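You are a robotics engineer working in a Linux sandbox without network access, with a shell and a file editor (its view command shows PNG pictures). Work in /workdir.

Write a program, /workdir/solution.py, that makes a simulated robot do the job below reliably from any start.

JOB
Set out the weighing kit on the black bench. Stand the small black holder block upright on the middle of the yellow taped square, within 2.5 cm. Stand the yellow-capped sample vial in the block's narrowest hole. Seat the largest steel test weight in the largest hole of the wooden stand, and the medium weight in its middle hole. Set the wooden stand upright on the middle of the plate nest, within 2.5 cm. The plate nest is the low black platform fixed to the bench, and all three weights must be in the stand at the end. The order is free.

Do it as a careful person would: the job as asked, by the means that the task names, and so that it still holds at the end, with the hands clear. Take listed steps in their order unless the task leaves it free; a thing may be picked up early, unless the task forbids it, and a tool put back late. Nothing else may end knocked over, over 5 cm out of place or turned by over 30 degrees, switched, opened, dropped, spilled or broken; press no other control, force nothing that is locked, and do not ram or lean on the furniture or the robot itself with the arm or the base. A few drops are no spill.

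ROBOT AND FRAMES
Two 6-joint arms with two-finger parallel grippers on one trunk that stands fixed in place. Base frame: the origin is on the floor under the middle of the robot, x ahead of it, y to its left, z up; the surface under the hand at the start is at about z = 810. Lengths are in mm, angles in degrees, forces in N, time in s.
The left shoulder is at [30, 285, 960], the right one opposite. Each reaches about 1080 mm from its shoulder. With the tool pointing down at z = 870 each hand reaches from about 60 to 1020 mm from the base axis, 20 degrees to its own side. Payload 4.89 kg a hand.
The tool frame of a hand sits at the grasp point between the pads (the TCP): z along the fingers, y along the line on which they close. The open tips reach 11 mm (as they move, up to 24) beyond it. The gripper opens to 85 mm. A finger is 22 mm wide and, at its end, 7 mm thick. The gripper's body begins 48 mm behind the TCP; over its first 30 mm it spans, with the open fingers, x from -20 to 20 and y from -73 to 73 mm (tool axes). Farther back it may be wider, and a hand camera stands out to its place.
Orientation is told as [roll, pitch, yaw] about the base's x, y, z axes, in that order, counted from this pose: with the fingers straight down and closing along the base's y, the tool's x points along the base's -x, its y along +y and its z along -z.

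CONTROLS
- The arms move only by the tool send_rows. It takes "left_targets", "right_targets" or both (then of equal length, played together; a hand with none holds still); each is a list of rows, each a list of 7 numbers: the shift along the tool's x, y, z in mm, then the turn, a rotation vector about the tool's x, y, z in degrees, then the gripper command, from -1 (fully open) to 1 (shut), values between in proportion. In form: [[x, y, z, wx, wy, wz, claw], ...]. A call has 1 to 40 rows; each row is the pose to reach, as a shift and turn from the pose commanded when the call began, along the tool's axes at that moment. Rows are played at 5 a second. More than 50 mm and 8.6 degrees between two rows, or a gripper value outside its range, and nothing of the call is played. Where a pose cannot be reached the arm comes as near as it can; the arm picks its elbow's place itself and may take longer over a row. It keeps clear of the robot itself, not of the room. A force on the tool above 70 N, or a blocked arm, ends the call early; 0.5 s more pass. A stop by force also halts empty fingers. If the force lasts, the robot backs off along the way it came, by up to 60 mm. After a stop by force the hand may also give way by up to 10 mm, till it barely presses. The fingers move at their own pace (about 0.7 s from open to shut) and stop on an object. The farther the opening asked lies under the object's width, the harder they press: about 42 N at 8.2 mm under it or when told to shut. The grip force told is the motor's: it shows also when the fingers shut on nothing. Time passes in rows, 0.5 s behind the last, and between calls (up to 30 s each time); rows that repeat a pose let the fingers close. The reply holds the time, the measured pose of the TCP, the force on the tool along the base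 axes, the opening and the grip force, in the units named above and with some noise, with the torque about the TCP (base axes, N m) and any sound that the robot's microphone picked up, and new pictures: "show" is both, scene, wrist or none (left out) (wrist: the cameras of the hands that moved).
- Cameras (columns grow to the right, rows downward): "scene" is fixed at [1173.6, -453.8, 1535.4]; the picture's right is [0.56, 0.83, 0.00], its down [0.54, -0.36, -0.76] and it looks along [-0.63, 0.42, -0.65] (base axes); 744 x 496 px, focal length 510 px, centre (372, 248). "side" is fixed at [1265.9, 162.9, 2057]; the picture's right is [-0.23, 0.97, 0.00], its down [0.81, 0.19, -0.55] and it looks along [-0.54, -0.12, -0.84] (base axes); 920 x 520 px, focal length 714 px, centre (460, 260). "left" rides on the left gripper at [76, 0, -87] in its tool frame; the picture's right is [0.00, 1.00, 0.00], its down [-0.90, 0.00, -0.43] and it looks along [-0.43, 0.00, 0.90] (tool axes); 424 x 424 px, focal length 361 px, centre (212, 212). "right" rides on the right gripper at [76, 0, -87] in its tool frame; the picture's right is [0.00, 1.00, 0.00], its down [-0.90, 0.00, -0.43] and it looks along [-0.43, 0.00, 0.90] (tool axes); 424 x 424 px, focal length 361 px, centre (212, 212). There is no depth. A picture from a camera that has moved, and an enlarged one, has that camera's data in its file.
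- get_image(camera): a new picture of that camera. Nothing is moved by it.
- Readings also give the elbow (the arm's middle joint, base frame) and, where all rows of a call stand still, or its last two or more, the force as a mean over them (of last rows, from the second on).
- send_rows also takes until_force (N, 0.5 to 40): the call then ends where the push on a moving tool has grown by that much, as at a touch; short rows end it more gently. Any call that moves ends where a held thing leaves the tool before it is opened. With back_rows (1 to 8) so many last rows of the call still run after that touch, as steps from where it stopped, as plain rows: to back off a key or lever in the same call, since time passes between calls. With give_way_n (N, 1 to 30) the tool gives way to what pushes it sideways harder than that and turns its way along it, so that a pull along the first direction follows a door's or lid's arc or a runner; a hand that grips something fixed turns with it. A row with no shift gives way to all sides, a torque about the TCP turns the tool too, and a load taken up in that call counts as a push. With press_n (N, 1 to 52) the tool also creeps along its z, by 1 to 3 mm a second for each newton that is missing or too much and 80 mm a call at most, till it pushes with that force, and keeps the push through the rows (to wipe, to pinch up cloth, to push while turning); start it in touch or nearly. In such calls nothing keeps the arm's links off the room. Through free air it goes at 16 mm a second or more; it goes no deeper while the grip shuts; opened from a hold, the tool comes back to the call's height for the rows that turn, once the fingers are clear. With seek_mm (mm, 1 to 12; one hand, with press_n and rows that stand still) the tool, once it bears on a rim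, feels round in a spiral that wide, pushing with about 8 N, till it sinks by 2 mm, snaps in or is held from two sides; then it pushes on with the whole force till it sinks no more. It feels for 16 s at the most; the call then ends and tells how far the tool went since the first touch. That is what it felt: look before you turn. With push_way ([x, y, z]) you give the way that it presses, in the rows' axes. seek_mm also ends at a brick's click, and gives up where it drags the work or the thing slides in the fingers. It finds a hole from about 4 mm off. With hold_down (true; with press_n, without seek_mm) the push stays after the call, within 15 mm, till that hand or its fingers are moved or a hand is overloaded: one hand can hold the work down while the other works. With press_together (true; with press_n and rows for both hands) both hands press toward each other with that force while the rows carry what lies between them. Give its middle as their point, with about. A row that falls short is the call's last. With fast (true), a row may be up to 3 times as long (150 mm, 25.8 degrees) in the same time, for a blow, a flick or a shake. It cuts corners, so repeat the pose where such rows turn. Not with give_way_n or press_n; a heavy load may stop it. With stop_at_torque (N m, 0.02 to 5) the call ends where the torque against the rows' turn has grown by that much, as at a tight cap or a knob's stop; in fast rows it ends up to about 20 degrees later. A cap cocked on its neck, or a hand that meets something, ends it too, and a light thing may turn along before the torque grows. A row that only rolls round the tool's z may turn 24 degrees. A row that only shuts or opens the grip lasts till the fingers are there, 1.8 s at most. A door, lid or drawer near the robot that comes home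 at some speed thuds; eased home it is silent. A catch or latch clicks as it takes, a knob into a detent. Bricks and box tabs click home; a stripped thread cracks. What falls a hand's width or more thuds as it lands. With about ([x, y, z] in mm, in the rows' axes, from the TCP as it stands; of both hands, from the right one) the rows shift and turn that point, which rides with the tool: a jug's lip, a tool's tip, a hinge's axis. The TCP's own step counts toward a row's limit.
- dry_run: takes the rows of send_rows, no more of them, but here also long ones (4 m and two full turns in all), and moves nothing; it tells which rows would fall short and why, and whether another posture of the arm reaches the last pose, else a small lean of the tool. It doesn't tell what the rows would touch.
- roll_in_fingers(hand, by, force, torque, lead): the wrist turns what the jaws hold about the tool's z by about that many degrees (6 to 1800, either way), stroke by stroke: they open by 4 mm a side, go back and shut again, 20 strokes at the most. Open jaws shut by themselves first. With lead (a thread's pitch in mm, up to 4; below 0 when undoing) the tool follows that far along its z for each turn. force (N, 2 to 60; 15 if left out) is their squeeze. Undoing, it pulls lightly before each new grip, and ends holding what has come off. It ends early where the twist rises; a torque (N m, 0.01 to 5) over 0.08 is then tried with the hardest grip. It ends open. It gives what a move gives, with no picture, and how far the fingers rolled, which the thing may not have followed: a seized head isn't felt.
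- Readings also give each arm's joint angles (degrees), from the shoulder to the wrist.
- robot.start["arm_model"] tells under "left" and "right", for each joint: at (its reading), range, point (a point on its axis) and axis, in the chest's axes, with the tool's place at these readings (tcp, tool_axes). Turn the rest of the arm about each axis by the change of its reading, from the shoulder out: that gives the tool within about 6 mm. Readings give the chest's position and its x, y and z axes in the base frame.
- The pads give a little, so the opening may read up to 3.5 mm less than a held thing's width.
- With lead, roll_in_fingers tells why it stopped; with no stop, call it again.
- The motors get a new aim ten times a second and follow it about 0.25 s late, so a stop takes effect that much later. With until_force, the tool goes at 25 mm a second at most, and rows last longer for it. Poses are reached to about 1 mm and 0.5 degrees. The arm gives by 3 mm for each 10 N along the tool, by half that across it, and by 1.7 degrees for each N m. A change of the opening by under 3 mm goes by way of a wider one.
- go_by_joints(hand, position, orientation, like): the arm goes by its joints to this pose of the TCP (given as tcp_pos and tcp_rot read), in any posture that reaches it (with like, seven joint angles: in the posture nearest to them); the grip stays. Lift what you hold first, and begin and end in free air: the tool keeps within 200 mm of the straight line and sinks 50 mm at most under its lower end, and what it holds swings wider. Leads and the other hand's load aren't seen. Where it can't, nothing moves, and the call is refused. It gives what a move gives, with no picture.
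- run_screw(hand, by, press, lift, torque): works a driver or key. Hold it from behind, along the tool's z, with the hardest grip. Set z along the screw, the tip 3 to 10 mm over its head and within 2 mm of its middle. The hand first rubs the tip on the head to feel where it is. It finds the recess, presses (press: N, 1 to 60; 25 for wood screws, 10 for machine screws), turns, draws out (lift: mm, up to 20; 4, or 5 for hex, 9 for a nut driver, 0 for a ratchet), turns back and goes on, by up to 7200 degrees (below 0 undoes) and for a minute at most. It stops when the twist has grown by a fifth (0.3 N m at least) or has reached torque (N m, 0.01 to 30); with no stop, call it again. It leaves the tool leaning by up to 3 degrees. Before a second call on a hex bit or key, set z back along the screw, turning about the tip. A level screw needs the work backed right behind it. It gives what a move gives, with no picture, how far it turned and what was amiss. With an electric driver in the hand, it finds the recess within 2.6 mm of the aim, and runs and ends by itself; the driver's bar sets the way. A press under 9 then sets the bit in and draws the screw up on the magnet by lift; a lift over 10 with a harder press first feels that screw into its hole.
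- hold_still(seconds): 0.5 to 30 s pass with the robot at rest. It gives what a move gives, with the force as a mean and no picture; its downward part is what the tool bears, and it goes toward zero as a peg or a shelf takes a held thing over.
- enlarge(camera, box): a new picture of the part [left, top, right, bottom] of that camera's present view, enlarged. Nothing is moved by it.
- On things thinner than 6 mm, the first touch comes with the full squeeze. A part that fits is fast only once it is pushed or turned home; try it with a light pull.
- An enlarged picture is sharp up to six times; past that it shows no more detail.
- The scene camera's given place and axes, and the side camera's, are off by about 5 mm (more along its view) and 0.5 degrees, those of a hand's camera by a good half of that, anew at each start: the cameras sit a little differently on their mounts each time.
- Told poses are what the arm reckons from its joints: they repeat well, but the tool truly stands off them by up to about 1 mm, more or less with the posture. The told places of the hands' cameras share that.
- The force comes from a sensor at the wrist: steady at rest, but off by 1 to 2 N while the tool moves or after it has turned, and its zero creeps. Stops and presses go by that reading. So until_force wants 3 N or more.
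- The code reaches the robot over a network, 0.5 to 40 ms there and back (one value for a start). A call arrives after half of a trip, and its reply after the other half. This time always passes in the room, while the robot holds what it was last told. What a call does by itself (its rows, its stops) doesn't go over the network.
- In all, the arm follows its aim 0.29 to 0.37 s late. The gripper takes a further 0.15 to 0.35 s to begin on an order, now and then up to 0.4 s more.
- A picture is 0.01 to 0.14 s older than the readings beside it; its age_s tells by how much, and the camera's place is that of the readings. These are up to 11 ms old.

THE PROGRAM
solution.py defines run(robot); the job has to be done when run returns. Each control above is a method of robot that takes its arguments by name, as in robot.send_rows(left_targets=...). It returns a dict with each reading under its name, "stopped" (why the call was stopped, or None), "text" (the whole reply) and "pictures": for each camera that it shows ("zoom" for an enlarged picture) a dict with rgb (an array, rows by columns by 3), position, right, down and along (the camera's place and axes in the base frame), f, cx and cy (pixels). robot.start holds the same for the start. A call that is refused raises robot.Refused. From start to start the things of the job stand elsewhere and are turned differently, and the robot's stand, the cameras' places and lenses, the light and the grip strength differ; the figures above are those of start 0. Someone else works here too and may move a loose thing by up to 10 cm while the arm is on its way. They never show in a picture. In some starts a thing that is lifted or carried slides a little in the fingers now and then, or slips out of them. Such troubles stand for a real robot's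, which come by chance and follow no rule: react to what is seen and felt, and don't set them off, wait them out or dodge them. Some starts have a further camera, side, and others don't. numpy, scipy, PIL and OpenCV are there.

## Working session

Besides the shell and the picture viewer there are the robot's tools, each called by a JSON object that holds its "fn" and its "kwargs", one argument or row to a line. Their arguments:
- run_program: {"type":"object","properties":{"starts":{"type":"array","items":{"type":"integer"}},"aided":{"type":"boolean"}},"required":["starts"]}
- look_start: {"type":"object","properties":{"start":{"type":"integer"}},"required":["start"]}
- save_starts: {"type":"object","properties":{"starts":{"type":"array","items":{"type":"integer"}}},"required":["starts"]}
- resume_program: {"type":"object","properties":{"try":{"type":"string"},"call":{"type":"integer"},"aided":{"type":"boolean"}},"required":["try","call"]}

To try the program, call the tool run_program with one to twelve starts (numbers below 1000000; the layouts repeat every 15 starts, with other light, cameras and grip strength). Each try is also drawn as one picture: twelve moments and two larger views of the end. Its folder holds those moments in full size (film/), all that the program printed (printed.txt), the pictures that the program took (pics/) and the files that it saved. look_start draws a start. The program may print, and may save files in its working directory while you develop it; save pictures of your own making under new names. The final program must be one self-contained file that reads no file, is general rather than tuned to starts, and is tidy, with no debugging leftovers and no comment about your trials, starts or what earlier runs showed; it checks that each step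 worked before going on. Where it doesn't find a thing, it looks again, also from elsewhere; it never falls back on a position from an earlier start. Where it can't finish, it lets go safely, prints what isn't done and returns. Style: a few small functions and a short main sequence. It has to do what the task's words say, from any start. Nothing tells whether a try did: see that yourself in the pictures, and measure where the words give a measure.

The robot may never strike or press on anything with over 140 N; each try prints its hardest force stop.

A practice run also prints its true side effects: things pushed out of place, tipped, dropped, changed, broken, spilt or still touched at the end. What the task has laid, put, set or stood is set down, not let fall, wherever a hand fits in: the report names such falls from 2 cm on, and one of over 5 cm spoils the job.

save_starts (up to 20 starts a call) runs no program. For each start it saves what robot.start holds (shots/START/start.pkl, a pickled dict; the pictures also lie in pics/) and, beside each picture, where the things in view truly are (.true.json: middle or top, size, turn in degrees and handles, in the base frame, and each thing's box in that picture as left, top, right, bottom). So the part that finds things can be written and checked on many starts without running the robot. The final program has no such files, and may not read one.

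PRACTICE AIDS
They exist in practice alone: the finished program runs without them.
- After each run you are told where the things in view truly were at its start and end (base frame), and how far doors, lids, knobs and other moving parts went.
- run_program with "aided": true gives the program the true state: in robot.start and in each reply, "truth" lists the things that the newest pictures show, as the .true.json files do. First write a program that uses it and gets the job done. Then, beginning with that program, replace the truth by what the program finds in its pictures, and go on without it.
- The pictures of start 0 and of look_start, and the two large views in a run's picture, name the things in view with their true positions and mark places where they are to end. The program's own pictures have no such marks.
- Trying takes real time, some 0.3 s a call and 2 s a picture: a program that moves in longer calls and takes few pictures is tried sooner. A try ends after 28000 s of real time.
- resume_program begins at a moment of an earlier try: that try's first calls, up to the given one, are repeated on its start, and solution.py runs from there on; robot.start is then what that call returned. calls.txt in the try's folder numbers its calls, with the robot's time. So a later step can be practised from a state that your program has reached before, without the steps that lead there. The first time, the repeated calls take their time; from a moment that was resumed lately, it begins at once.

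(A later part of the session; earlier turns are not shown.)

```bash
cd /workdir; ls; ls dev runs; wc -l dev/main.py; sed -n 1,450p dev/main.py
```

```text
dev
pics
runs
shots
solution.py
start0
dev:
a.png
aided1.py
b.png
boxes.py
build.sh
cal.pkl
cal.py
cal2.pkl
cal2.py
collect1.py
core1.py
cover.py
d2.py
data.py
dbg.py
drop.py
e.py
ed.py
errs.py
ev.pkl
ev.py
fp.py
lay.py
lg.sh
lib0.py
log.sh
m0.png
m1.png
m2.png
main.py
main_v1.py
main_v2.py
mc.py
mc1.txt
mc2.txt
meas.py
o1
o2
odd.sh
odd2.sh
ov.py
probe.py
rank.py
rank2.py
scores.py
sheet.py
t.py
t1.py
t2.py
t3.py
t4.py
truth.py
vis1.py
vis2.py
wrap.py

runs:
002_start0
003_start2
004_start2
004_start3
004_start9
005_start0
005_start1
005_start10
005_start11
005_start12
005_start14
005_start4
005_start5
005_start6
005_start7
005_start8
005_start9
006_start13
006_start15
006_start16
006_start17
006_start18
006_start19
007_start0
008_start18
008_start19
008_start2
009_start0
009_start5
010_start0
010_start1
010_start2
010_start3
010_start4
010_start5
011_start1
012_start1
013_start1
014_start1
014_start10
014_start6
014_start7
014_start8
014_start9
015_start11
015_start12
015_start13
015_start14
015_start15
015_start7
016_start16
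016_start17
016_start18
016_start19
017_start11
017_start13
017_start16
017_start17
017_start3
017_start9
018_start9
019_start9
020_start20
020_start21
020_start22
020_start23
020_start24
020_start9
021_start22
021_start25
021_start26
021_start27
021_start28
021_start29
022_start30
022_start31
022_start32
022_start33
022_start34
022_start35
894 dev/main.py
"""Sets out the weighing kit: weights into the stand, stand onto the nest, block onto the square, vial into the block.

A pose is [x, y, z, yaw, tilt] in the base frame (mm, degrees): of the TCP for a hand, of the foot's middle for a thing.
Things are found by fitting their edges to the pictures of the hand cameras.
"""
import functools
import itertools
from dataclasses import dataclass, replace

import cv2
import numpy as np
from scipy import ndimage
from scipy.spatial.transform import Rotation

BENCH = 810.0
OPEN = 85.0
SLACK = 16.0
LIFT = 72.0
UP = np.array([0.0, 0.0, 1.0])
FINGERS_DOWN = np.diag([-1.0, 1.0, -1.0])
CAMERA = np.array([76.0, 0.0, -87.0])
SPIRAL = np.array([0.13 * angle * np.r_[np.cos(angle), np.sin(angle), 0, 0, 0] for angle in 2 * np.sqrt(np.arange(200))])

# Keep-out boxes of the bench's fixed equipment, from the taped square: x, y, half length, half width, height, yaw.
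EQUIPMENT = [
    (217, -332, 48, 84, 340, 0),  # plate hotel
    (366, 173, 41, 19, 130, 0), (359, 173, 28, 12, 177, 0), (475, 122, 85, 16, 48, -55),  # vial clamp and hoses
    (250, 620, 125, 230, 115, 0),  # control panel
    (800, -120, 150, 110, 45, 0), (790, -335, 180, 130, 340, 0), (850, -90, 150, 120, 450, 0),  # balance
    (800, 130, 130, 110, 130, 0), (590, 55, 80, 20, 22, 0),  # shaker and lead
]


class Trouble(Exception):
    """A step did not work out."""


def ask(robot, control, **arguments):
    try:
        return getattr(robot, control)(**arguments)
    except robot.Refused as refusal:
        raise Trouble(f"{control} was refused: {refusal}") from refusal


def attempt(step, *arguments):
    """Runs a step; returns whether it worked, and tells why if not."""
    try:
        step(*arguments)
        return True
    except Trouble as trouble:
        print(trouble)
        return False


# ---------------------------------------------------------------- poses

def turn(yaw, tilt=0.0):
    return Rotation.from_euler("yz", np.stack(np.broadcast_arrays(tilt, yaw), -1), degrees=True).as_matrix()


def tool_axes(pose):
    return turn(pose[..., 3], pose[..., 4]) @ FINGERS_DOWN


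def attached(pose, local):
    """A pose that is told from a thing's foot and yaw, in the base frame."""
    return np.r_[pose[:3] + turn(pose[3]) @ local[:3], (pose[3] + local[3] + 180) % 360 - 180, local[4]]


def raised(pose, mm):
    return pose + [0, 0, mm, 0, 0]


def at_height(pose, z):
    return raised(pose, z - pose[2])


def hovering(pose):
    """The pose from which the fingers slide down over a thing."""
    return pose + np.r_[-60 * tool_axes(pose)[:2, 2], 60, 0, 0]


def viewing(point, distance, yaw, tilt):
    """The hand's pose that shows a point in the part of the picture that the fingers leave free."""
    return np.r_[point[:3] - turn(yaw, tilt) @ FINGERS_DOWN @ (CAMERA + distance * turn(0, -15) @ UP), yaw, tilt]


def apart(a, b):
    return np.linalg.norm(a[:3] - b[:3])


def steps(corners, mm=30.0, degrees=7.0):
    """Short steps along a way; the last pose comes twice so that the arm settles."""
    path = []
    for a, b in zip(corners, corners[1:]):
        count = max(apart(a, b) / mm, np.linalg.norm((b - a)[3:]) / degrees)
        path.extend(np.linspace(a, b, int(np.ceil(count)) + 1)[1:])
    return np.array(path + [corners[-1]])


# ---------------------------------------------------------------- things
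# An edge point is x, y, z, its direction, its shade (1 brighter inside, -1 darker, 0 either) and 1 if seen by its yellow.

def ring(x, y, z, radius, shade, count, arc=180):
    angles = np.radians(arc * ((2 * np.arange(count) + 1) / count - 1))
    return [(x + radius * c, y + radius * s, z, -s, c, 0, shade, 0) for c, s in zip(np.cos(angles), np.sin(angles))]


def stroke(a, b, shade, count):
    way = np.subtract(b, a) / np.linalg.norm(np.subtract(b, a))
    return [(*point, *way, shade, 0) for point in np.linspace(a, b, count + 2)[1:-1]]


def frame(x, y, z, shade, count):
    corners = [(x, y, z), (-x, y, z), (-x, -y, z), (x, -y, z)]
    return [edge for i in range(4) for edge in stroke(corners[i - 1], corners[i], shade, count)]


def flanks(radius, low, high, count, shade=0):
    return stroke((0, radius, low), (0, radius, high), shade, count) + stroke((0, -radius, high), (0, -radius, low), shade, count)


def band(radius, low, high, count):
    return ring(0, 0, low, radius, 1, count, 45) + ring(0, 0, high, radius, -1, count, 45)


def yellow(edges):
    return [(*edge[:7], 1) for edge in edges]


@dataclass(eq=False)
class Thing:
    name: str
    size: tuple
    edges: list
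    lying_edges: list = None  # round things only
    base: "Thing" = None  # what it belongs on or in; the square and the nest are fixed and have none
    seat: tuple = (0, 0, 0)  # where its foot belongs, in the frame of the base
    sure: float = 0.58  # the match from which it counts as seen
    within: float = 5.0  # how far from the seat it may be seen and still count as placed
    hold: tuple = (0, 0, 0)  # where the finger tips go, in its own frame

    @property
    def round(self):
        return self.lying_edges is not None

    @property
    def depth(self):
        return self.base.size[2] - self.seat[2]

    def middle(self, pose):
        return pose[:3] + turn(*pose[3:]) @ UP * self.size[2] / 2

    def pose(self, middle, yaw, tilt):
        return np.r_[middle - turn(yaw, tilt) @ UP * self.size[2] / 2, yaw, tilt]

    def resting(self, place, level, yaw=0, tilt=0):
        """The pose in which it stands or lies on a level, with its middle over a place."""
        return self.pose(np.r_[place[:2], level + self.size[0 if tilt else 2] / 2], yaw, tilt)

    def box(self, pose):
        middle, half = self.middle(pose), abs(turn(0, pose[4])) @ self.size / 2 + 2
        return (*middle[:2], *half[:2], middle[2] + half[2], pose[3])


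def weight(name, width, height, along, tips):
    radius, shoulder = width / 2, 0.76 * height
    upright = (ring(0, 0, height - 1.2, 0.8 * radius, 1, 16) + ring(0, 0, shoulder, radius, 1, 20, 120)
               + ring(0, 0, 0.5, radius, 0, 4, 80) + flanks(radius, 0, shoulder, 4))
    lying = (flanks(radius, 0, shoulder, 3) + flanks(0.76 * radius, 0, shoulder, 6, 1) + flanks(0.3 * radius, 0.8 * height, 0.88 * height, 2)
             + band(radius, 0.3, shoulder, 6) + band(0.8 * radius, 0.91 * height, 0.99 * height, 4))
    return Thing(name, (width, width, height), upright, lying, STAND, (along, 0, 6), hold=(0, 0, tips))


SQUARE = Thing("taped square", (106, 106, 0), yellow(frame(53, 53, 0, 1, 8) + frame(45, 45, 0, -1, 8)))
NEST = Thing("plate nest", (129, 87, 29),
             ring(13.5, 13.5, 29, 5.4, 1, 24) + ring(-13.5, -13.5, 29, 5.4, 1, 24) + frame(62.5, 41.5, 29, 0, 5))
STAND = Thing("wooden stand", (104, 42, 16),
              yellow(frame(52, 21, 16, 1, 12)) + ring(-32.3, 0, 16, 12, -1, 16) + ring(3, 0, 16, 10, -1, 16)
              + ring(-32.3, 0, 43.8, 8.8, 0, 8) + ring(3, 0, 34.8, 7.2, 0, 8) + ring(34.3, 0, 27.8, 5.2, 0, 8),
              base=NEST, seat=(0, 0, 29), within=8, hold=(-10, 0, 3))
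BLOCK = Thing("holder block", (46, 51, 53),
              ring(8, -7.1, 52, 10.5, -1, 20) + ring(-12.5, 13.9, 52, 8, -1, 16) + ring(-12.8, -13.7, 52, 4.2, -1, 16)
              + ring(14.2, 15.3, 52, 4.2, -1, 16) + frame(23, 25.5, 53, 0, 5),
              base=SQUARE, within=15, hold=(0, 0, 20))
VIAL_EDGES = ring(0, 0, 45.7, 6.5, 1, 16) + ring(0, 0, 1, 7.3, 0, 4, 80) + flanks(7.3, 1, 31, 4)
VIAL = Thing("sample vial", (15, 15, 46), VIAL_EDGES + yellow(ring(0, 0, 45.7, 6.5, 1, 16)),
             flanks(5.9, 3, 20, 5) + yellow(flanks(6.3, 39, 46, 3) + band(6.5, 38.7, 46, 5) + band(6, 1.5, 5, 3)),
             base=BLOCK, seat=(-12.5, 13.9, 25), sure=0.72, hold=(0, 0, 27))
LARGE = weight("largest weight", 22, 39, -32.3, 13)
MEDIUM = weight("medium weight", 18, 30, 3, 12)
SMALL = weight("small weight", 13, 23, 34.3, 11)
OTHER_VIAL = replace(VIAL, name="other vial", edges=VIAL_EDGES)
KIT = [LARGE, MEDIUM, SMALL, STAND, BLOCK, VIAL]


# ---------------------------------------------------------------- seeing

def sample(image, pixels, border=cv2.BORDER_CONSTANT):
    grid = (pixels.reshape(len(pixels), -1, 2) - 0.5).astype(np.float32)
    return cv2.remap(image, grid, None, cv2.INTER_LINEAR, borderMode=border).reshape(pixels.shape[:-1] + image.shape[2:])


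def slopes(layers):
    return np.stack([ndimage.gaussian_filter(layers, (1, 1, 0), order) for order in ((0, 1, 0), (1, 0, 0))], -1)


def agreement(slope, normal, shade):
    """Near 1 where a clear edge runs as expected, near -1 where one crosses it, 0 where there is none."""
    across = slope[..., 0] * normal[..., 0] + slope[..., 1] * normal[..., 1]
    total = slope[..., 0] ** 2 + slope[..., 1] ** 2
    return np.where(shade * across < 0, 0, 2 * across**2 - total) / (total + 1)


def fit(gaps, spread):
    """The small change that closes the gaps best, ignoring outliers; spread is how large each part is likely to be."""
    now = gaps(np.zeros(len(spread)))
    rates = np.array([now - gaps(0.01 * unit) for unit in np.eye(len(spread))]).T / 0.01
    trust = np.ones(len(now))
    for _ in range(8):
        change = np.linalg.solve(rates.T * trust @ rates + np.diag(np.power(spread, -2.0)), rates.T * trust @ now)
        trust = 1 / (1 + (2 * (now - rates @ change)) ** 2)
    return change


class View:
    """A picture, as brightness and yellowness, with its camera."""

    def __init__(self, picture, mount_error=np.zeros(6), opening=None, cast=None):
        self.picture, self.focal, self.centre = picture, picture["f"], np.array([picture["cx"], picture["cy"]])
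        self.correct(mount_error)
        rgb = picture["rgb"].astype(np.float32) + 1
        self.cast = np.median(rgb / rgb.mean(2, keepdims=True), (0, 1)) if cast is None else cast
        red, green, blue = (rgb / self.cast).transpose(2, 0, 1)
        layers = np.dstack([rgb.mean(2), (np.minimum(red, green) - blue).clip(0)])
        contrast = np.linalg.norm(slopes(layers), axis=3)
        self.layers = layers / np.maximum(3 * np.median(contrast, (0, 1)), np.float32([1, 3]))
        self.slope = slopes(self.layers)
        self.clear = np.ones_like(red)
        if opening is not None:
            down, aside = (np.indices(red.shape) - self.centre[::-1, None, None]) / self.focal
            self.clear[(down > 0.12) & (abs(aside) > 0.32) if opening > 80 else down > 0.045] = 0
        self.busy = cv2.GaussianBlur(self.clear * (contrast[..., 0] > 10), (0, 0), 8)

    def correct(self, mount_error):
        axes = np.array([self.picture[name] for name in ("right", "down", "along")])
        self.position = self.picture["position"] + mount_error[:3] @ axes
        self.axes = Rotation.from_rotvec(mount_error[3:], degrees=True).as_matrix() @ axes

    def project(self, points):
        local = (points - self.position) @ self.axes.T
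        return self.centre + self.focal * local[..., :2] / local[..., 2:].clip(1)

    def outline(self, thing, pose, project=None):
        """Where the thing's edges fall in the picture, their normals there, and the edges in the base frame."""
        edges, axes = np.array(thing.lying_edges if pose[4] else thing.edges), turn(*pose[3:])
        if thing.round:
            x, y, _ = (self.position - pose[:3]) @ axes
            axes = axes @ turn(np.degrees(np.arctan2(y, x)))
        edges[:, :3] = pose[:3] + edges[:, :3] @ axes.T
        pixels, onward = (project or self.project)(np.array([edges[:, :3], edges[:, :3] + 0.1 * edges[:, 3:6] @ axes.T]))
        normals = (onward - pixels)[:, ::-1] * [1, -1]
        return pixels, normals / (np.linalg.norm(normals, axis=1, keepdims=True) + 1e-9), edges

    def shows(self, thing, pose):
        return sample(self.clear, self.outline(thing, pose)[0]).mean() > 0.8

    def slope_at(self, edges, pixels):
        return np.where(edges[:, 7:], sample(self.slope[:, :, 1], pixels), sample(self.slope[:, :, 0], pixels))

    def match(self, thing, pose):
        """How much of the thing's outline the picture bears out, up to 1."""
        pixels, normals, edges = self.outline(thing, pose)
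        slope = self.slope_at(edges, np.array([pixels - normals, pixels, pixels + normals]))
        seen = sample(self.clear, pixels)
        return agreement(slope, normals, edges[:, 6]).max(0) @ seen / max(seen.sum(), 0.8 * len(seen))

    def snap(self, thing, pose, reach):
        """Finds the picture's edges near the outline; returns a function that tells how far a pose is off them."""
        pixels, normals, edges = self.outline(thing, pose)
        offsets, shade = np.linspace(-reach, reach, 21)[:, None], edges[:, 6]

        def across(shift):
            return (self.slope_at(edges, pixels + shift[..., None] * normals) * normals).sum(2)

        def gaps(other, bloom=0.0):
            return trust * (((pixels - self.outline(thing, other)[0]) * normals).sum(1) + best + bloom * shade)

        strength = np.where(shade, (shade * across(offsets)).clip(0), abs(across(offsets)))
        best = offsets[(strength * (1 - 0.5 * (offsets / reach) ** 2)).argmax(0), 0]
        before, peak, after = across(best + [[-1], [0], [1]])
        best += ((after - before) / (4 * peak - 2 * before - 2 * after + 1e-9)).clip(-0.7, 0.7)
        trust = sample(self.clear, pixels) * strength.max(0) / np.hypot(strength.max(0), 2)
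        return gaps

    def refine(self, thing, pose):
        free = np.eye(5)[[0, 1] if thing.round and not pose[4] else [0, 1, 3]]
        for reach in (3, 2, 1.5):
            gaps = self.snap(thing, pose, reach)
            pose = pose + fit(lambda change: gaps(pose + change @ free), [5] * len(free)) @ free
        return pose

    def search(self, thing, around, radius, count):
        """The likeliest poses near a given one, with scores: slides the outline over a plan view at the thing's top."""
        middle, grain = thing.middle(around), apart(self.position, around) / self.focal
        cell = max(grain, thing.size[0] / 60, radius / (140 if around[4] else 90))
        level = around[2] + (0 if around[4] else thing.size[2])
        inner, rim = int(radius / cell), int(np.linalg.norm(thing.size) / cell)
        ticks = cell * np.arange(-inner - rim, inner + rim + 1)
        pixels = self.project(np.stack(np.broadcast_arrays(middle[0] + ticks, middle[1] - ticks[:, None], level), -1))
        plan = sample(cv2.GaussianBlur(self.layers, (0, 0), 0.5 * cell / grain), pixels, cv2.BORDER_REPLICATE)
        slope = slopes(plan) * sample(self.clear, pixels)[..., None, None] / 2

        def flatten(points):
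            rays = points - self.position
            return (self.position + rays * (level - self.position[2]) / rays[..., 2:] - middle)[..., :2] * [1, -1] / cell

        @functools.cache
        def response(shade, layer, angle):
            return agreement(slope[:, :, int(layer)], np.float32([np.cos(angle), np.sin(angle)]), np.float32(shade))

        yaws = [0] if thing.round and not around[4] else range(0, 360, 5)
        poses = [thing.pose(middle, yaw, around[4]) for yaw in yaws]
        scores = np.zeros((len(poses), 2 * inner + 1, 2 * inner + 1), np.float32)
        for score, pose in zip(scores, poses):
            cells, normals, edges = self.outline(thing, pose, flatten)
            cells = cells.round().astype(int).clip(-rim, rim) + rim
            angles = np.round(np.arctan2(normals[:, 1], normals[:, 0]) * 12 / np.pi) * np.pi / 12
            usable = np.flatnonzero(abs(edges[:, 2] - level) < 15)
            for (x, y), angle, edge in zip(cells[usable], angles[usable], edges[usable]):
                score += response(*edge[6:], angle)[y:y + len(score), x:x + len(score)]
            score /= len(usable)
        peaks = np.argwhere(scores == ndimage.maximum_filter(scores, 7, mode="wrap"))
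        return [(scores[k, i, j], poses[k] + [cell * (j - inner), cell * (inner - i), 0, 0, 0])
                for k, i, j in peaks[np.argsort(-scores[tuple(peaks.T)])[:count]]]

    def measure(self, thing, around, radius):
        """The best match and its exact pose near a given one."""
        poses = [self.refine(thing, pose) for _, pose in self.search(thing, around, radius, 3) + [(0, around)]]
        return max(((self.match(thing, pose), pose) for pose in poses), key=lambda found: found[0])


def reconcile(views, poses):
    """The camera's shift and turn on its mount that make several views of the taped square agree, and the square's pose."""
    poses = [pose - [0, 0, 0, 90 * round((pose[3] - poses[0][3]) / 90), 0] for pose in poses]
    first = poses[0]

    def square(state):
        for view in views:
            view.correct(state[:6])
        return first + [state[6], state[7], 0, state[8], 0]

    for reach in (6, 3, 2):
        snaps = [view.snap(SQUARE, pose, reach) for view, pose in zip(views, poses)]
        state = fit(lambda x: np.concatenate([gaps(square(x), x[9]) for gaps in snaps]), [3, 3, 3, 0.3, 0.3, 0.3, 20, 20, 5, 1])
        poses = [square(state)] * len(views)
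    return state[:6], poses[0]


# ---------------------------------------------------------------- moving

def tip_reach(opening):
    return np.interp(opening, [0, 20, 35, 55, 70, 85], [24.3, 24.5, 23.4, 20.3, 16.5, 11.2])


def hand_balls(poses, opening, load=()):
    """Balls (x, y, z, radius) that cover the fingers, the gripper, its camera and its load at each pose."""
    half, tip = opening / 2, tip_reach(opening)
    balls = [(0, 0, -85, 40), (0, 0, -120, 45), (-45, 0, -85, 28), (80, 0, -98, 27), *load]
    for s in (-1, 1):
        balls += [(x, s * (half + 4), tip - back, 5) for x in (-6, 6) for back in (5, 14)]
        balls += [(0, s * (half + 7), tip - 28, 13), (0, s * (half + 17), tip - 48, 17), (0, s * 55, -68, 21)]
    balls = np.repeat([balls], len(poses), 0)
    balls[..., :3] = poses[:, None, :3] + balls[..., :3] @ tool_axes(poses).transpose(0, 2, 1)
    return balls


def arm_balls(side, poses):
    """Balls that cover the arm's links at each pose, and how much is left of its reach (mm) or of its wrist's range (degrees)."""
    sign = 1 if side == "right" else -1
    base, axes = np.array([60.0, -420.0 * sign, 960.0]), tool_axes(poses)
    along = axes[:, :, 2]
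    wrist = poses[:, :3] - 242 * along - base
    heading = np.arctan2(wrist[:, 1], wrist[:, 0]) - sign * np.arcsin(134 / np.hypot(*wrist.T[:2]).clip(134))
    ahead = np.stack([np.cos(heading), np.sin(heading), 0 * heading], -1)
    inward = sign * np.cross(UP, ahead)
    link = sign * np.cross(along, inward)
    link /= np.linalg.norm(link, axis=1, keepdims=True)
    knuckle = wrist - 100 * link
    out, up = (knuckle * ahead).sum(1), knuckle[:, 2]
    span = np.hypot(out, up)
    rise = np.arctan2(up, out) + np.arccos(((425**2 + span**2 - 392**2) / (850 * span)).clip(-1, 1))
    elbow = 425 * (np.cos(rise)[:, None] * ahead + np.sin(rise)[:, None] * UP)
    roll = np.degrees(np.arccos(-(axes[:, :, 0] * link).sum(1).clip(-1, 1)))
    links = [(138 * inward, elbow + 138 * inward, 58, 8), (elbow, elbow + 140 * inward, 63, 3),
             (0 * inward, 160 * inward, 68, 3), (elbow + 7 * inward, knuckle - 127 * inward, 50, 11),
             (knuckle - 147 * inward, knuckle, 50, 5), (knuckle, wrist + 10 * link, 50, 3),
             (wrist - 20 * along, wrist + 90 * along, 48, 4)]
    balls = [np.c_[base + point, np.full(len(a), radius)] for a, b, radius, count in links for point in np.linspace(a, b, count)]
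    return np.stack(balls, 1), np.min([815 - span, span - 135, out, 174 - roll], 0)


def box_gap(balls, boxes):
    x, y, half_length, half_width, top, yaw = np.array(boxes, float).T
    dx, dy, c, s = balls[..., 0:1] - x, balls[..., 1:2] - y, np.cos(np.radians(yaw)), np.sin(np.radians(yaw))
    outside = np.stack([abs(c * dx + s * dy) - half_length, abs(c * dy - s * dx) - half_width, balls[..., 2:3] - top])
    return (np.linalg.norm(outside.clip(0), axis=0) + outside.max(0).clip(None, 0) - balls[..., 3:]).min((1, 2))


def ball_gap(a, b):
    a, b = a[:, :, None], b[:, None]
    return (np.linalg.norm(a[..., :3] - b[..., :3], axis=-1) - a[..., 3] - b[..., 3]).min((1, 2))


def length(way):
    return np.linalg.norm(np.diff(way, axis=0) * [1, 1, 1, 2, 2], axis=1).sum()


def find_way(start, goal, clear):
    """A clear way between two poses: straight, over the top, or where trees of ways grown from both ends meet."""
    ends = [goal + [0, 0, 0, wrap, 0] for wrap in (-360, 0, 360) if abs(goal[3] + wrap - start[3]) < 360]
    plain = []
    for end, z in itertools.product(ends, max(start[2], goal[2]) + np.array([0, 20, 45, 90, 180])):
        a, b = at_height(start, z), at_height(end, z)
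        plain += [[start, end], [start, a, b, end], [start, a, end], [start, b, end]]
    for way in filter(clear, sorted(plain, key=length)):
        return way
    trees, random = ([[start]], [[end] for end in ends]), np.random.default_rng(0)
    for count in range(1500):
        aim = random.uniform([250, -700, BENCH + 100, start[3] - 360, -35], [1000, 700, 1400, start[3] + 360, 65])
        branches = [None, None]
        for side, stride in ((count % 2, 80), (1 - count % 2, 3000)):
            branch = min(trees[side], key=lambda way: length([way[-1], aim]))
            aim = branch[-1] + (aim - branch[-1]) * min(1, stride / length([branch[-1], aim]))
            if not clear([branch[-1], aim]):
                break
            branches[side] = branch + [aim]
            trees[side].append(branches[side])
        else:
            return shortened(branches[0] + branches[1][-2::-1], clear)
    raise Trouble("the arm has no clear way")


def shortened(way, clear):
    onward = next((i for i in range(len(way) - 1, 1, -1) if clear([way[0], way[i]])), 1)
    return way[:1] + shortened(way[onward:], clear) if way else []


class Arm:
    def __init__(self, robot, side):
```

```bash
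cd /workdir; sed -n 450,900p dev/main.py
```

```text
    def __init__(self, robot, side):
        self.robot, self.side, self.reply, self.other = robot, side, robot.start, None
        self.rest = np.array([420, 400 if side == "left" else -400, 1330, 0, 0.0])
        self.asked, self.load, self.mount_error = OPEN, [], np.zeros(6)

    def read(self, name):
        return np.array(self.reply[f"{self.side}_{name}"])

    @property
    def pose(self):
        return np.r_[self.read("tcp_pos"), self.read("tcp_rot")[[2, 1]]]

    def holds(self, width):
        return self.asked < width and 0.85 < self.read("opening") / width < 1.3

    def view(self):
        picture = ask(self.robot, "get_image", camera=self.side)["pictures"][self.side]
        return View(picture, self.mount_error, self.read("opening"))

    def close_up(self, view, thing, pose):
        middle, side = thing.middle(pose), len(view.clear)
        half = min(side / 2, view.focal * (np.linalg.norm(thing.size) / 2 + 20) / apart(middle, view.position))
        centre = view.project(middle).clip(half, side - half)
        reply = ask(self.robot, "enlarge", camera=self.side, box=[int(edge) for edge in np.r_[centre - half, centre + half]])
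        return View(reply["pictures"]["zoom"], self.mount_error, self.read("opening"), view.cast)

    def room(self, poses, boxes, opening=None):
        """The least distance from the boxes and from the robot itself at each pose; -inf where it can't be reached."""
        arm, spare = arm_balls(self.side, poses)
        hand = hand_balls(poses, opening) if opening else hand_balls(poses, self.read("opening"), self.load)
        both, parked = np.hstack([arm, hand]), arm_balls(self.other.side, self.other.rest[None])[0]
        gaps = [box_gap(both, boxes), ball_gap(both, parked), ball_gap(hand, arm[:, :22]), spare - 2]
        return np.where(spare > 0, np.min(gaps, 0), -np.inf)

    def send(self, moves, **options):
        rows = np.c_[moves, np.full(len(moves), 1 - 2 * self.asked / OPEN)]
        self.reply = ask(self.robot, "send_rows", **{f"{self.side}_targets": rows.tolist()}, **options)

    def follow(self, path, **options):
        """Plays the poses; returns whether that went without a stop."""
        for part in np.split(path, range(40, len(path), 40)):
            axes = Rotation.from_euler("xyz", self.read("tcp_rot"), degrees=True).as_matrix() @ FINGERS_DOWN
            shifts = (part[:, :3] - self.read("tcp_pos")) @ axes
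            turns = Rotation.from_matrix(axes.T @ tool_axes(part)).as_rotvec(degrees=True)
            self.send(np.c_[shifts, turns], **options)
            if self.reply["stopped"]:
                return False
        return True

    def line(self, goal, mm, **options):
        start = self.pose
        start[3] += 360 * np.round((goal[3] - start[3]) / 360)
        return self.follow(steps([start, goal], mm), **options)

    def feel(self, *legs):
        """Goes along the legs (goal, step in mm) until a touch is felt twice; returns whether the way was free."""
        return all(any(self.line(goal, mm, until_force=4.5) for _ in range(2)) for goal, mm in legs)

    def travel(self, goal, boxes):
        """Goes to a pose round the boxes, keeping farther from them the farther it is from either end."""
        ends = np.array([self.pose, goal])
        at_ends = self.room(ends, boxes).clip(-50, 5) - 3

        def clear(way):
            poses = steps(way, 12, 4)
            margin = at_ends + np.linalg.norm(poses[:, None, :3] - ends[:, :3], axis=2) / 15
            return all(self.room(poses, boxes) > margin.min(1, initial=12))

        if not self.follow(steps(find_way(*ends, clear))) or apart(self.pose, goal) > 6:
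            raise Trouble(self.reply["stopped"] or f"the {self.side} arm fell short")

    def grip(self, opening):
        self.asked = min(OPEN, opening)
        self.send(np.zeros((2, 6)))

    def let_go(self, width):
        if self.asked < width:
            self.grip(width + SLACK)
        self.line(hovering(self.pose), 10)
        self.load = []
        self.grip(OPEN)


# ---------------------------------------------------------------- the job

def pinch(point, yaw, tilt, width):
    """The TCP's pose that brings the finger tips over a point, with their lower corners at its height."""
    tips = point + UP * 11 * abs(np.sin(np.radians(tilt)))
    return np.r_[tips + turn(yaw, tilt) @ UP * tip_reach(width), yaw, tilt]


def upright_grasps(thing):
    """Ways to hold a thing: a cost, the TCP's pose from the thing's foot, and the width between the pads."""
    yaws = range(0, 360, {STAND: 180, BLOCK: 90}.get(thing, 15))
    skews = (0, -10, 10, -20, 20) if thing is BLOCK else (0,)
    shifts = (0, -28, 28) if thing is STAND else (0,)
    tilts = (0, 15, 25, 35, 45, 55, 65, -15, -25, -35) if thing is BLOCK else (0, 15, -15, 30, -30)
    for yaw, skew, shift, tilt in itertools.product(yaws, skews, shifts, tilts):
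        width = thing.size[yaw % 180 == 0]
        cost = 2 * abs(skew) + 6 * abs(shift) + abs(tilt) * (1 if thing is BLOCK else 3) + 30 * (tilt < 0)
        yield cost, pinch(thing.hold + np.r_[shift, 0, 0], yaw + skew, tilt, width), width


def lying_grasps(thing):
    """The same for a toppled thing: first aslant, so that it can be tipped upright; else so as to lay it where it can."""
    width, _, length = thing.size
    yield 0, pinch([13, 0, 2 - width / 2], 180, -35, width), width
    for yaw, tilt in itertools.product(range(0, 360, 90), (0, 15, -15, 30, -30)):
        along, between = (0.5 * length, length) if yaw % 180 else (0.4 * length, width)
        yield 200 + between + 2 * abs(tilt), pinch([along, 0, 2 - width / 2], yaw, tilt, between), between


def cheapest(options, complaint):
    cost, *choice = min(options, key=lambda option: option[0], default=[np.inf])
    if cost == np.inf:
        raise Trouble(complaint)
    return choice


class Job:
    def __init__(self, robot):
        self.robot, self.arms = robot, [Arm(robot, "left"), Arm(robot, "right")]
        self.arms[0].other, self.arms[1].other = self.arms[::-1]
        self.arm = self.arms[0]  # the one at work; the other is parked
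        self.places, self.views = {}, {}  # where, and in which view, each thing was seen last
        self.origins = {}  # the place on the bench from which each thing was taken, with a view of it
        self.misses = []  # poses at which the fingers were blocked or shut on nothing
        self.moves = 0

    def boxes(self, handled=None, floor=32):
        """What to keep clear of, apart from the handled thing and its contents. The floor covers low labware."""
        x, y = self.places[SQUARE][:2]
        boxes = [(0, 0, 3000, 3000, BENCH + floor, 0), (0, 0, 45, 45, 2500, 0), *np.add(EQUIPMENT, [x, y, 0, 0, BENCH, 0])]
        apart_from = [SQUARE, handled, *self.contents(handled)]
        return boxes + [thing.box(pose) for thing, pose in self.places.items() if thing not in apart_from]

    def goal(self, thing):
        return attached(self.places[thing.base], np.r_[thing.seat, 0, 0])

    def seated(self, thing):
        return apart(self.places[thing], self.goal(thing)) < thing.within

    def contents(self, base):
        return [thing for thing in KIT if thing.base is base and {thing, base} <= self.places.keys() and self.seated(thing)]

    def go(self, arm, pose, held=None):
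        if arm is not self.arm:
            self.park()
        self.arm = arm
        arm.travel(pose, self.boxes(held))

    def park(self):
        if apart(self.arm.pose, self.arm.rest) > 20:
            self.arm.travel(self.arm.rest, self.boxes())

    def get_bearings(self):
        """Draws the arms back, finds the taped square and checks the hand cameras on it."""
        for arm in self.arms:
            y, z = arm.pose[1:3]
            if not arm.follow(steps([arm.pose, np.r_[430, y, z + 20, 0, 0], np.r_[400, y, 1200, 0, 0], arm.rest])):
                raise Trouble(f"the {arm.side} arm could not draw back")
        for camera in sorted(self.robot.start["pictures"], key=lambda name: name != "scene"):
            view = View(ask(self.robot, "get_image", camera=camera)["pictures"][camera])
            (score, pose), = view.search(SQUARE, np.array([600, 0, BENCH, 0, 0]), 550, 1)
            if score > 0.4:
                self.places[SQUARE] = pose
                self.arms = [arm for arm in self.arms if self.calibrate(arm)]
                return
        raise Trouble("no camera shows the taped square")

    def calibrate(self, arm):
        views, poses, point = [], [], self.places[SQUARE][:3] + 110 * UP
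        for yaw in (-90, 0, 90):
            if arm.room(np.r_[point, yaw, 0][None], self.boxes())[0] > 5:
                self.go(arm, np.r_[point, yaw, 0])
                view = arm.view()
                score, pose = view.measure(SQUARE, self.places[SQUARE], 50)
                if score > 0.3:
                    views.append(view)
                    poses.append(pose)
        if len(views) < 2:
            return False
        arm.mount_error, self.places[SQUARE] = reconcile(views, poses)
        self.views[SQUARE] = views[0]
        return True

    def look_over(self, point, distance, held=None):
        """Brings a hand camera over a point; a hand that holds something keeps it upright."""
        options = []
        for arm in [self.arm] if held else self.arms:
            tilts = [arm.pose[4]] if held else (10, 0, -15, 30, 45)
            poses = np.array([viewing(point, distance, yaw, tilt) for yaw in range(-180, 180, 15) for tilt in tilts])
            options += [(12 * abs(pose[4] - 10) + apart(pose, arm.pose) / 3 + abs(pose[3] - arm.pose[3]) + 100 * (arm is not self.arm), arm, pose)
                        for pose in poses[arm.room(poses, self.boxes(held)) > 15]]
        if options:
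            self.go(*cheapest(options, ""), held)
        return bool(options)

    def level(self, thing, place):
        """The height of what a thing would rest on at a place."""
        if thing.base in self.places and apart(place[:2], self.goal(thing)[:2]) < thing.within + 3:
            return self.goal(thing)[2]
        ball = np.array([[[*place[:2], 0, 0]]])
        return max([BENCH] + [pose[2] + under.size[2] for under, pose in self.places.items()
                              if not under.round and under.size[1] > thing.size[1] and box_gap(ball, [under.box(pose)]) < -2])

    def note(self, thing, pose):
        """Remembers a thing's new place; what is seated in it goes along."""
        contents = self.contents(thing)
        self.places[thing] = pose
        self.places.update({other: self.goal(other) for other in contents})

    def examine(self, close, thing, guess):
        """The best match and pose of a thing near a guess in a close-up, at the height that its place calls for."""
        score, pose = close.measure(thing, guess, 16)
        middle = thing.middle(pose)
        resting = thing.resting(middle, self.level(thing, middle), *pose[3:])
        return (score, pose) if abs(resting[2] - pose[2]) < 1 else close.measure(thing, resting, 20)

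    def guesses(self, thing, view, around):
        """Where a thing may be in a view: its last place, then the likeliest ones, upright and toppled."""
        radius = 0.65 * apart(view.position, around)
        if thing in self.places:
            yield self.places[thing]
        upright = view.search(thing, thing.resting(around, BENCH), radius, 5 if thing.round else 2)
        yield from (pose for score, pose in upright if score > (0.42 if thing.round else 0.32))
        if thing.round and thing in self.places:
            yield from (pose for score, pose in view.search(thing, thing.resting(around, BENCH, tilt=90), radius, 4) if score > 0.38)

    def expected(self, thing, pose):
        """Whether a pose is at the thing's own seat: upright, or leaning in its hole."""
        return thing.base in self.places and apart(thing.middle(pose)[:2], self.goal(thing)[:2]) < (15 if pose[4] else thing.within)

    def spot(self, thing, view, around):
        """Tries each guess in a close-up, and notes the first that fits the thing better than any look-alike."""
        rivals = {LARGE, MEDIUM, SMALL, OTHER_VIAL} - {thing} if thing.base is STAND else ()
        for guess in self.guesses(thing, view, around):
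            if view.shows(thing, guess):
                close = self.arm.close_up(view, thing, guess)
                score, pose = self.examine(close, thing, guess)
                if (score > 0.44 if self.expected(thing, pose) else
                        score > thing.sure and all(self.examine(close, rival, pose)[0] < score for rival in rivals)):
                    self.note(thing, pose)
                    self.views[thing] = view
                    return True
        return False

    def sweep(self, things, held=None):
        """Goes over the bench, and once more from nearer if need be; returns the things that it did not find."""
        for distance, xs, ys in ((420, (-190, 40, 260, 470), (220, 0, -220)), (300, (-260, -70, 140, 360, 560), range(-400, 401, 200))):
            for point in (self.places[SQUARE][:3] + [x, y, 0] for i, x in enumerate(xs) for y in ys[::(-1) ** i]):
                if things and self.look_over(point, distance, held):
                    view = self.arm.view()
                    things = [thing for thing in things if not self.spot(thing, view, point)]
        return things

    def find(self, thing, held=None):
        """Looks for a thing from here, then from above its last place, then all over the bench."""
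        if thing in self.places:
            place, view = self.places[thing], self.arm.view()
            if view.shows(thing, place) and self.spot(thing, view, place):
                return
            if any(self.look_over(place, distance, held) and self.spot(thing, self.arm.view(), place) for distance in (250, 350)):
                return
        if self.sweep([thing], held):
            raise Trouble(f"the {thing.name} was not found")

    def in_place(self, thing):
        """Looks afresh whether a thing is where it belongs."""
        if thing.base not in self.places:
            self.find(thing.base)
        self.places.setdefault(thing, self.goal(thing))
        if thing.base in KIT and apart(self.places[thing], self.goal(thing)) < 40:
            self.find(thing.base)
        self.find(thing)
        return self.seated(thing)

    def tightness(self, arm, pose, width, thing, view):
        """A cost for how little room the open hand has at a pose; inf where it doesn't fit."""
        room = arm.room(np.array([pose, hovering(pose), raised(pose, LIFT + thing.depth)]), self.boxes(thing, 0), width + SLACK)
        if room.min() < 0:
            return np.inf
        balls = hand_balls(pose[None], width + SLACK)[0]
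        clutter = sample(view.busy, view.project(np.c_[balls[:, :2], np.full(len(balls), BENCH + 18)]))
        return 15 * clutter @ (balls[:, 2] - balls[:, 3] < BENCH + 52) + (20 - room).clip(0).sum()

    def releases(self, arm, thing, grasp, width):
        """The hand's poses that put a thing, so held, into its place, each with a cost."""
        if self.places[thing][4]:
            return list(self.rightings(arm, thing, grasp, width))
        turns = range(0, 360, 180 if STAND in (thing, thing.base) else 15)
        poses = [attached(self.goal(thing) + [0, 0, 0, yaw - grasp[3], 0], grasp) for yaw in turns]
        return [(self.tightness(arm, raised(pose, 5), width, thing, self.views[thing.base]), pose) for pose in poses]

    def rightings(self, arm, thing, grasp, width):
        """The same for a toppled thing: it is stood up, best where it came from, or laid there ready for that."""
        here = thing.middle(self.places[thing]), self.views[thing]
        _, aslant, _ = next(lying_grasps(thing))
        for (cost, spot, view), yaw in itertools.product([(0, *self.origins.get(thing, here)), (80, *here)], range(0, 360, 15)):
            level = self.level(thing, spot)
            if np.allclose(grasp, aslant):
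                poses = [attached(thing.resting(spot, level, yaw), np.r_[turn(0, -90) @ grasp[:3], 180, grasp[4] + 90])]
            else:
                poses = [attached(thing.resting(spot, level, yaw, 90), local) for local in (grasp, aslant)]
            yield cost + sum(self.tightness(arm, pose, width, thing, view) for pose in poses), poses[0]

    def times_missed(self, pose):
        return sum(apart(pose, tried) < 25 and abs(np.sin(np.radians(pose[3] - tried[3]))) < 0.6 for tried in self.misses)

    def plan(self, thing):
        """The arm, grasp and width that suit both taking the thing and putting it down."""
        place, putting, options = self.places[thing], {}, []
        for arm, (cost, grasp, width) in itertools.product(self.arms, (lying_grasps if place[4] else upright_grasps)(thing)):
            pose, kind = attached(place, grasp), (arm, grasp[4])
            cost += 300 * self.times_missed(pose) + 0.2 * abs(pose[3]) + 0.03 * apart(pose, arm.rest)
            cost += self.tightness(arm, pose, width, thing, self.views[thing])
            if cost < np.inf and kind not in putting:
                putting[kind] = min(cost for cost, _ in self.releases(arm, thing, grasp, width))
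            options.append((cost + putting.get(kind, 0), arm, grasp, width))
        return cheapest(options, f"no room to take the {thing.name}")

    def stays(self, thing, held=None):
        """Looks at a thing again; returns whether it is, seen from here, where it was before."""
        before, eye = self.places[thing], self.arm.pose
        self.find(thing, held)
        now = self.places[thing]
        return apart(eye, self.arm.pose) < 3 and apart(before, now) < 5 and np.allclose(turn(*before[3:]), turn(*now[3:]), atol=0.1)

    def approach(self, thing):
        """Brings a hand over a thing, anew if the thing has been moved meanwhile."""
        for _ in range(5):
            arm, grasp, width = self.plan(thing)
            place = self.places[thing]
            if place[4]:
                self.look_over(thing.middle(place), 220)
            else:
                self.go(arm, hovering(attached(place, grasp)))
            if self.stays(thing):
                self.go(arm, hovering(attached(self.places[thing], grasp)))
                return grasp, width
        raise Trouble(f"the {thing.name} does not keep its place")

    def take(self, thing, grasp, width):
        arm, pose = self.arm, attached(self.places[thing], grasp)
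        arm.grip(width + max(5, SLACK * (2 if thing is BLOCK else 1) / 2 ** self.times_missed(pose)))
        if arm.feel((0.9 * pose + 0.1 * hovering(pose), 5), (pose, 3)):
            arm.grip(width - 9)
        if not arm.holds(width):
            self.misses.append(pose)
            raise Trouble(f"the fingers did not get hold of the {thing.name}")
        if not (arm.line(raised(pose, LIFT), 8) and arm.holds(width)):
            raise Trouble(f"the {thing.name} was not lifted")
        arm.load = load_balls(thing, grasp)

    def aim(self, thing, grasp, width):
        """The pose for putting the held thing into its place; a loose base is looked at again on the way."""
        arm, base, steady = self.arm, thing.base, thing.base not in KIT or self.places[thing][4]
        for _ in range(5):
            options = [(cost + 0.3 * abs(pose[3] - arm.pose[3]), pose) for cost, pose in self.releases(arm, thing, grasp, width)]
            pose, = cheapest(options, f"no room to put down the {thing.name}")
            if steady:
                return pose
            self.go(arm, viewing(raised(self.places[base], base.size[2]), 215, *pose[3:]), thing)
            steady = self.stays(base, held=thing)
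        raise Trouble(f"the {base.name} does not keep its place")

    def enter(self, thing, pose, width):
        """Gets the held thing into its hole: on the rim it taps round about, then slides round lightly. Returns the seated pose."""
        arm = self.arm
        for probe in pose + SPIRAL[:45:3]:
            arm.line(at_height(probe, arm.pose[2] + 3), 3)
            if not arm.holds(width) or arm.line(raised(probe, 0.6 * thing.depth), 1.5, until_force=4):
                return probe
        for arc in np.split(SPIRAL, 25):
            arm.follow(at_height(pose, arm.pose[2]) + arc, press_n=2.5, push_way=(-UP @ tool_axes(pose)).tolist())
            if not arm.holds(width) or arm.pose[2] - pose[2] < thing.depth - 4:
                break
        return at_height(arm.pose, pose[2])

    def lower(self, thing, pose, width, depth=0):
        """Carries the held thing over a place and lowers it until it bears."""
        arm = self.arm
        self.go(arm, raised(pose, LIFT + depth), thing)
        arm.feel((raised(pose, depth + 8), 5), (raised(pose, depth + 3), 2))
        arm.feel((raised(self.enter(thing, pose, width) if depth else pose, -5), 1.5))
        if not arm.holds(width):
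            raise Trouble(f"the {thing.name} slipped out")
        if depth and arm.pose[2] - pose[2] > 0.8 * depth:
            raise Trouble(f"the {thing.name} did not go into its hole")

    def transfer(self, thing):
        """Takes a thing to its place, or back to where it was if it can't be placed."""
        grasp, width = self.approach(thing)
        arm, place = self.arm, self.places[thing]
        self.moves += 1
        if place[2] == BENCH:
            self.origins[thing] = place, self.views[thing]
        try:
            self.take(thing, grasp, width)
            self.lower(thing, self.aim(thing, grasp, width), width, 0 if place[4] else thing.depth)
        except Trouble:
            if arm.holds(width) and not attempt(self.lower, thing, attached(place, grasp), width) and arm.holds(width):
                arm.feel((at_height(arm.pose, BENCH + grasp[2]), 4))
            raise
        finally:
            if arm.load:
                yaw = arm.pose[3] - grasp[3]
                foot = arm.pose[:3] - tool_axes(arm.pose) @ (grasp[:3] @ tool_axes(grasp))
                self.note(thing, thing.resting(foot, self.level(thing, foot), yaw))
            arm.let_go(width)

    def set_out(self, thing):
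        """Puts a thing in its place unless it is there; returns whether it is there in the end."""
        set_down = True
        try:
            for _ in range(10):
                if self.in_place(thing) and (set_down or thing.round):
                    return True
                contents = self.contents(thing)
                set_down = attempt(self.transfer, thing)
                for other in [] if set_down else contents:
                    self.set_out(other)
        except Trouble as trouble:
            print(trouble)
        return False


def load_balls(thing, grasp):
    """Balls in the tool's frame that cover a held thing's foot, even if it slides down in the fingers."""
    length, width, _ = np.maximum(0, np.divide(thing.size, 2) - 8)
    points = np.array([(x, y, -11) for x in np.linspace(-length, length, 4) for y in (-width, width)])
    return [(*point, 14) for point in (points - grasp[:3]) @ tool_axes(grasp)]


def run(robot):
    job, left = Job(robot), KIT
    if attempt(job.get_bearings):
        attempt(job.sweep, [STAND, NEST, BLOCK, VIAL, LARGE, MEDIUM])
        for _ in range(4):
            job.moves = 0
            left = [thing for thing in KIT if not job.set_out(thing)]
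            if not job.moves:
                break
        attempt(job.park)
    print("Not in place: " + ", ".join(thing.name for thing in left) if left else "The weighing kit is set out.")
```

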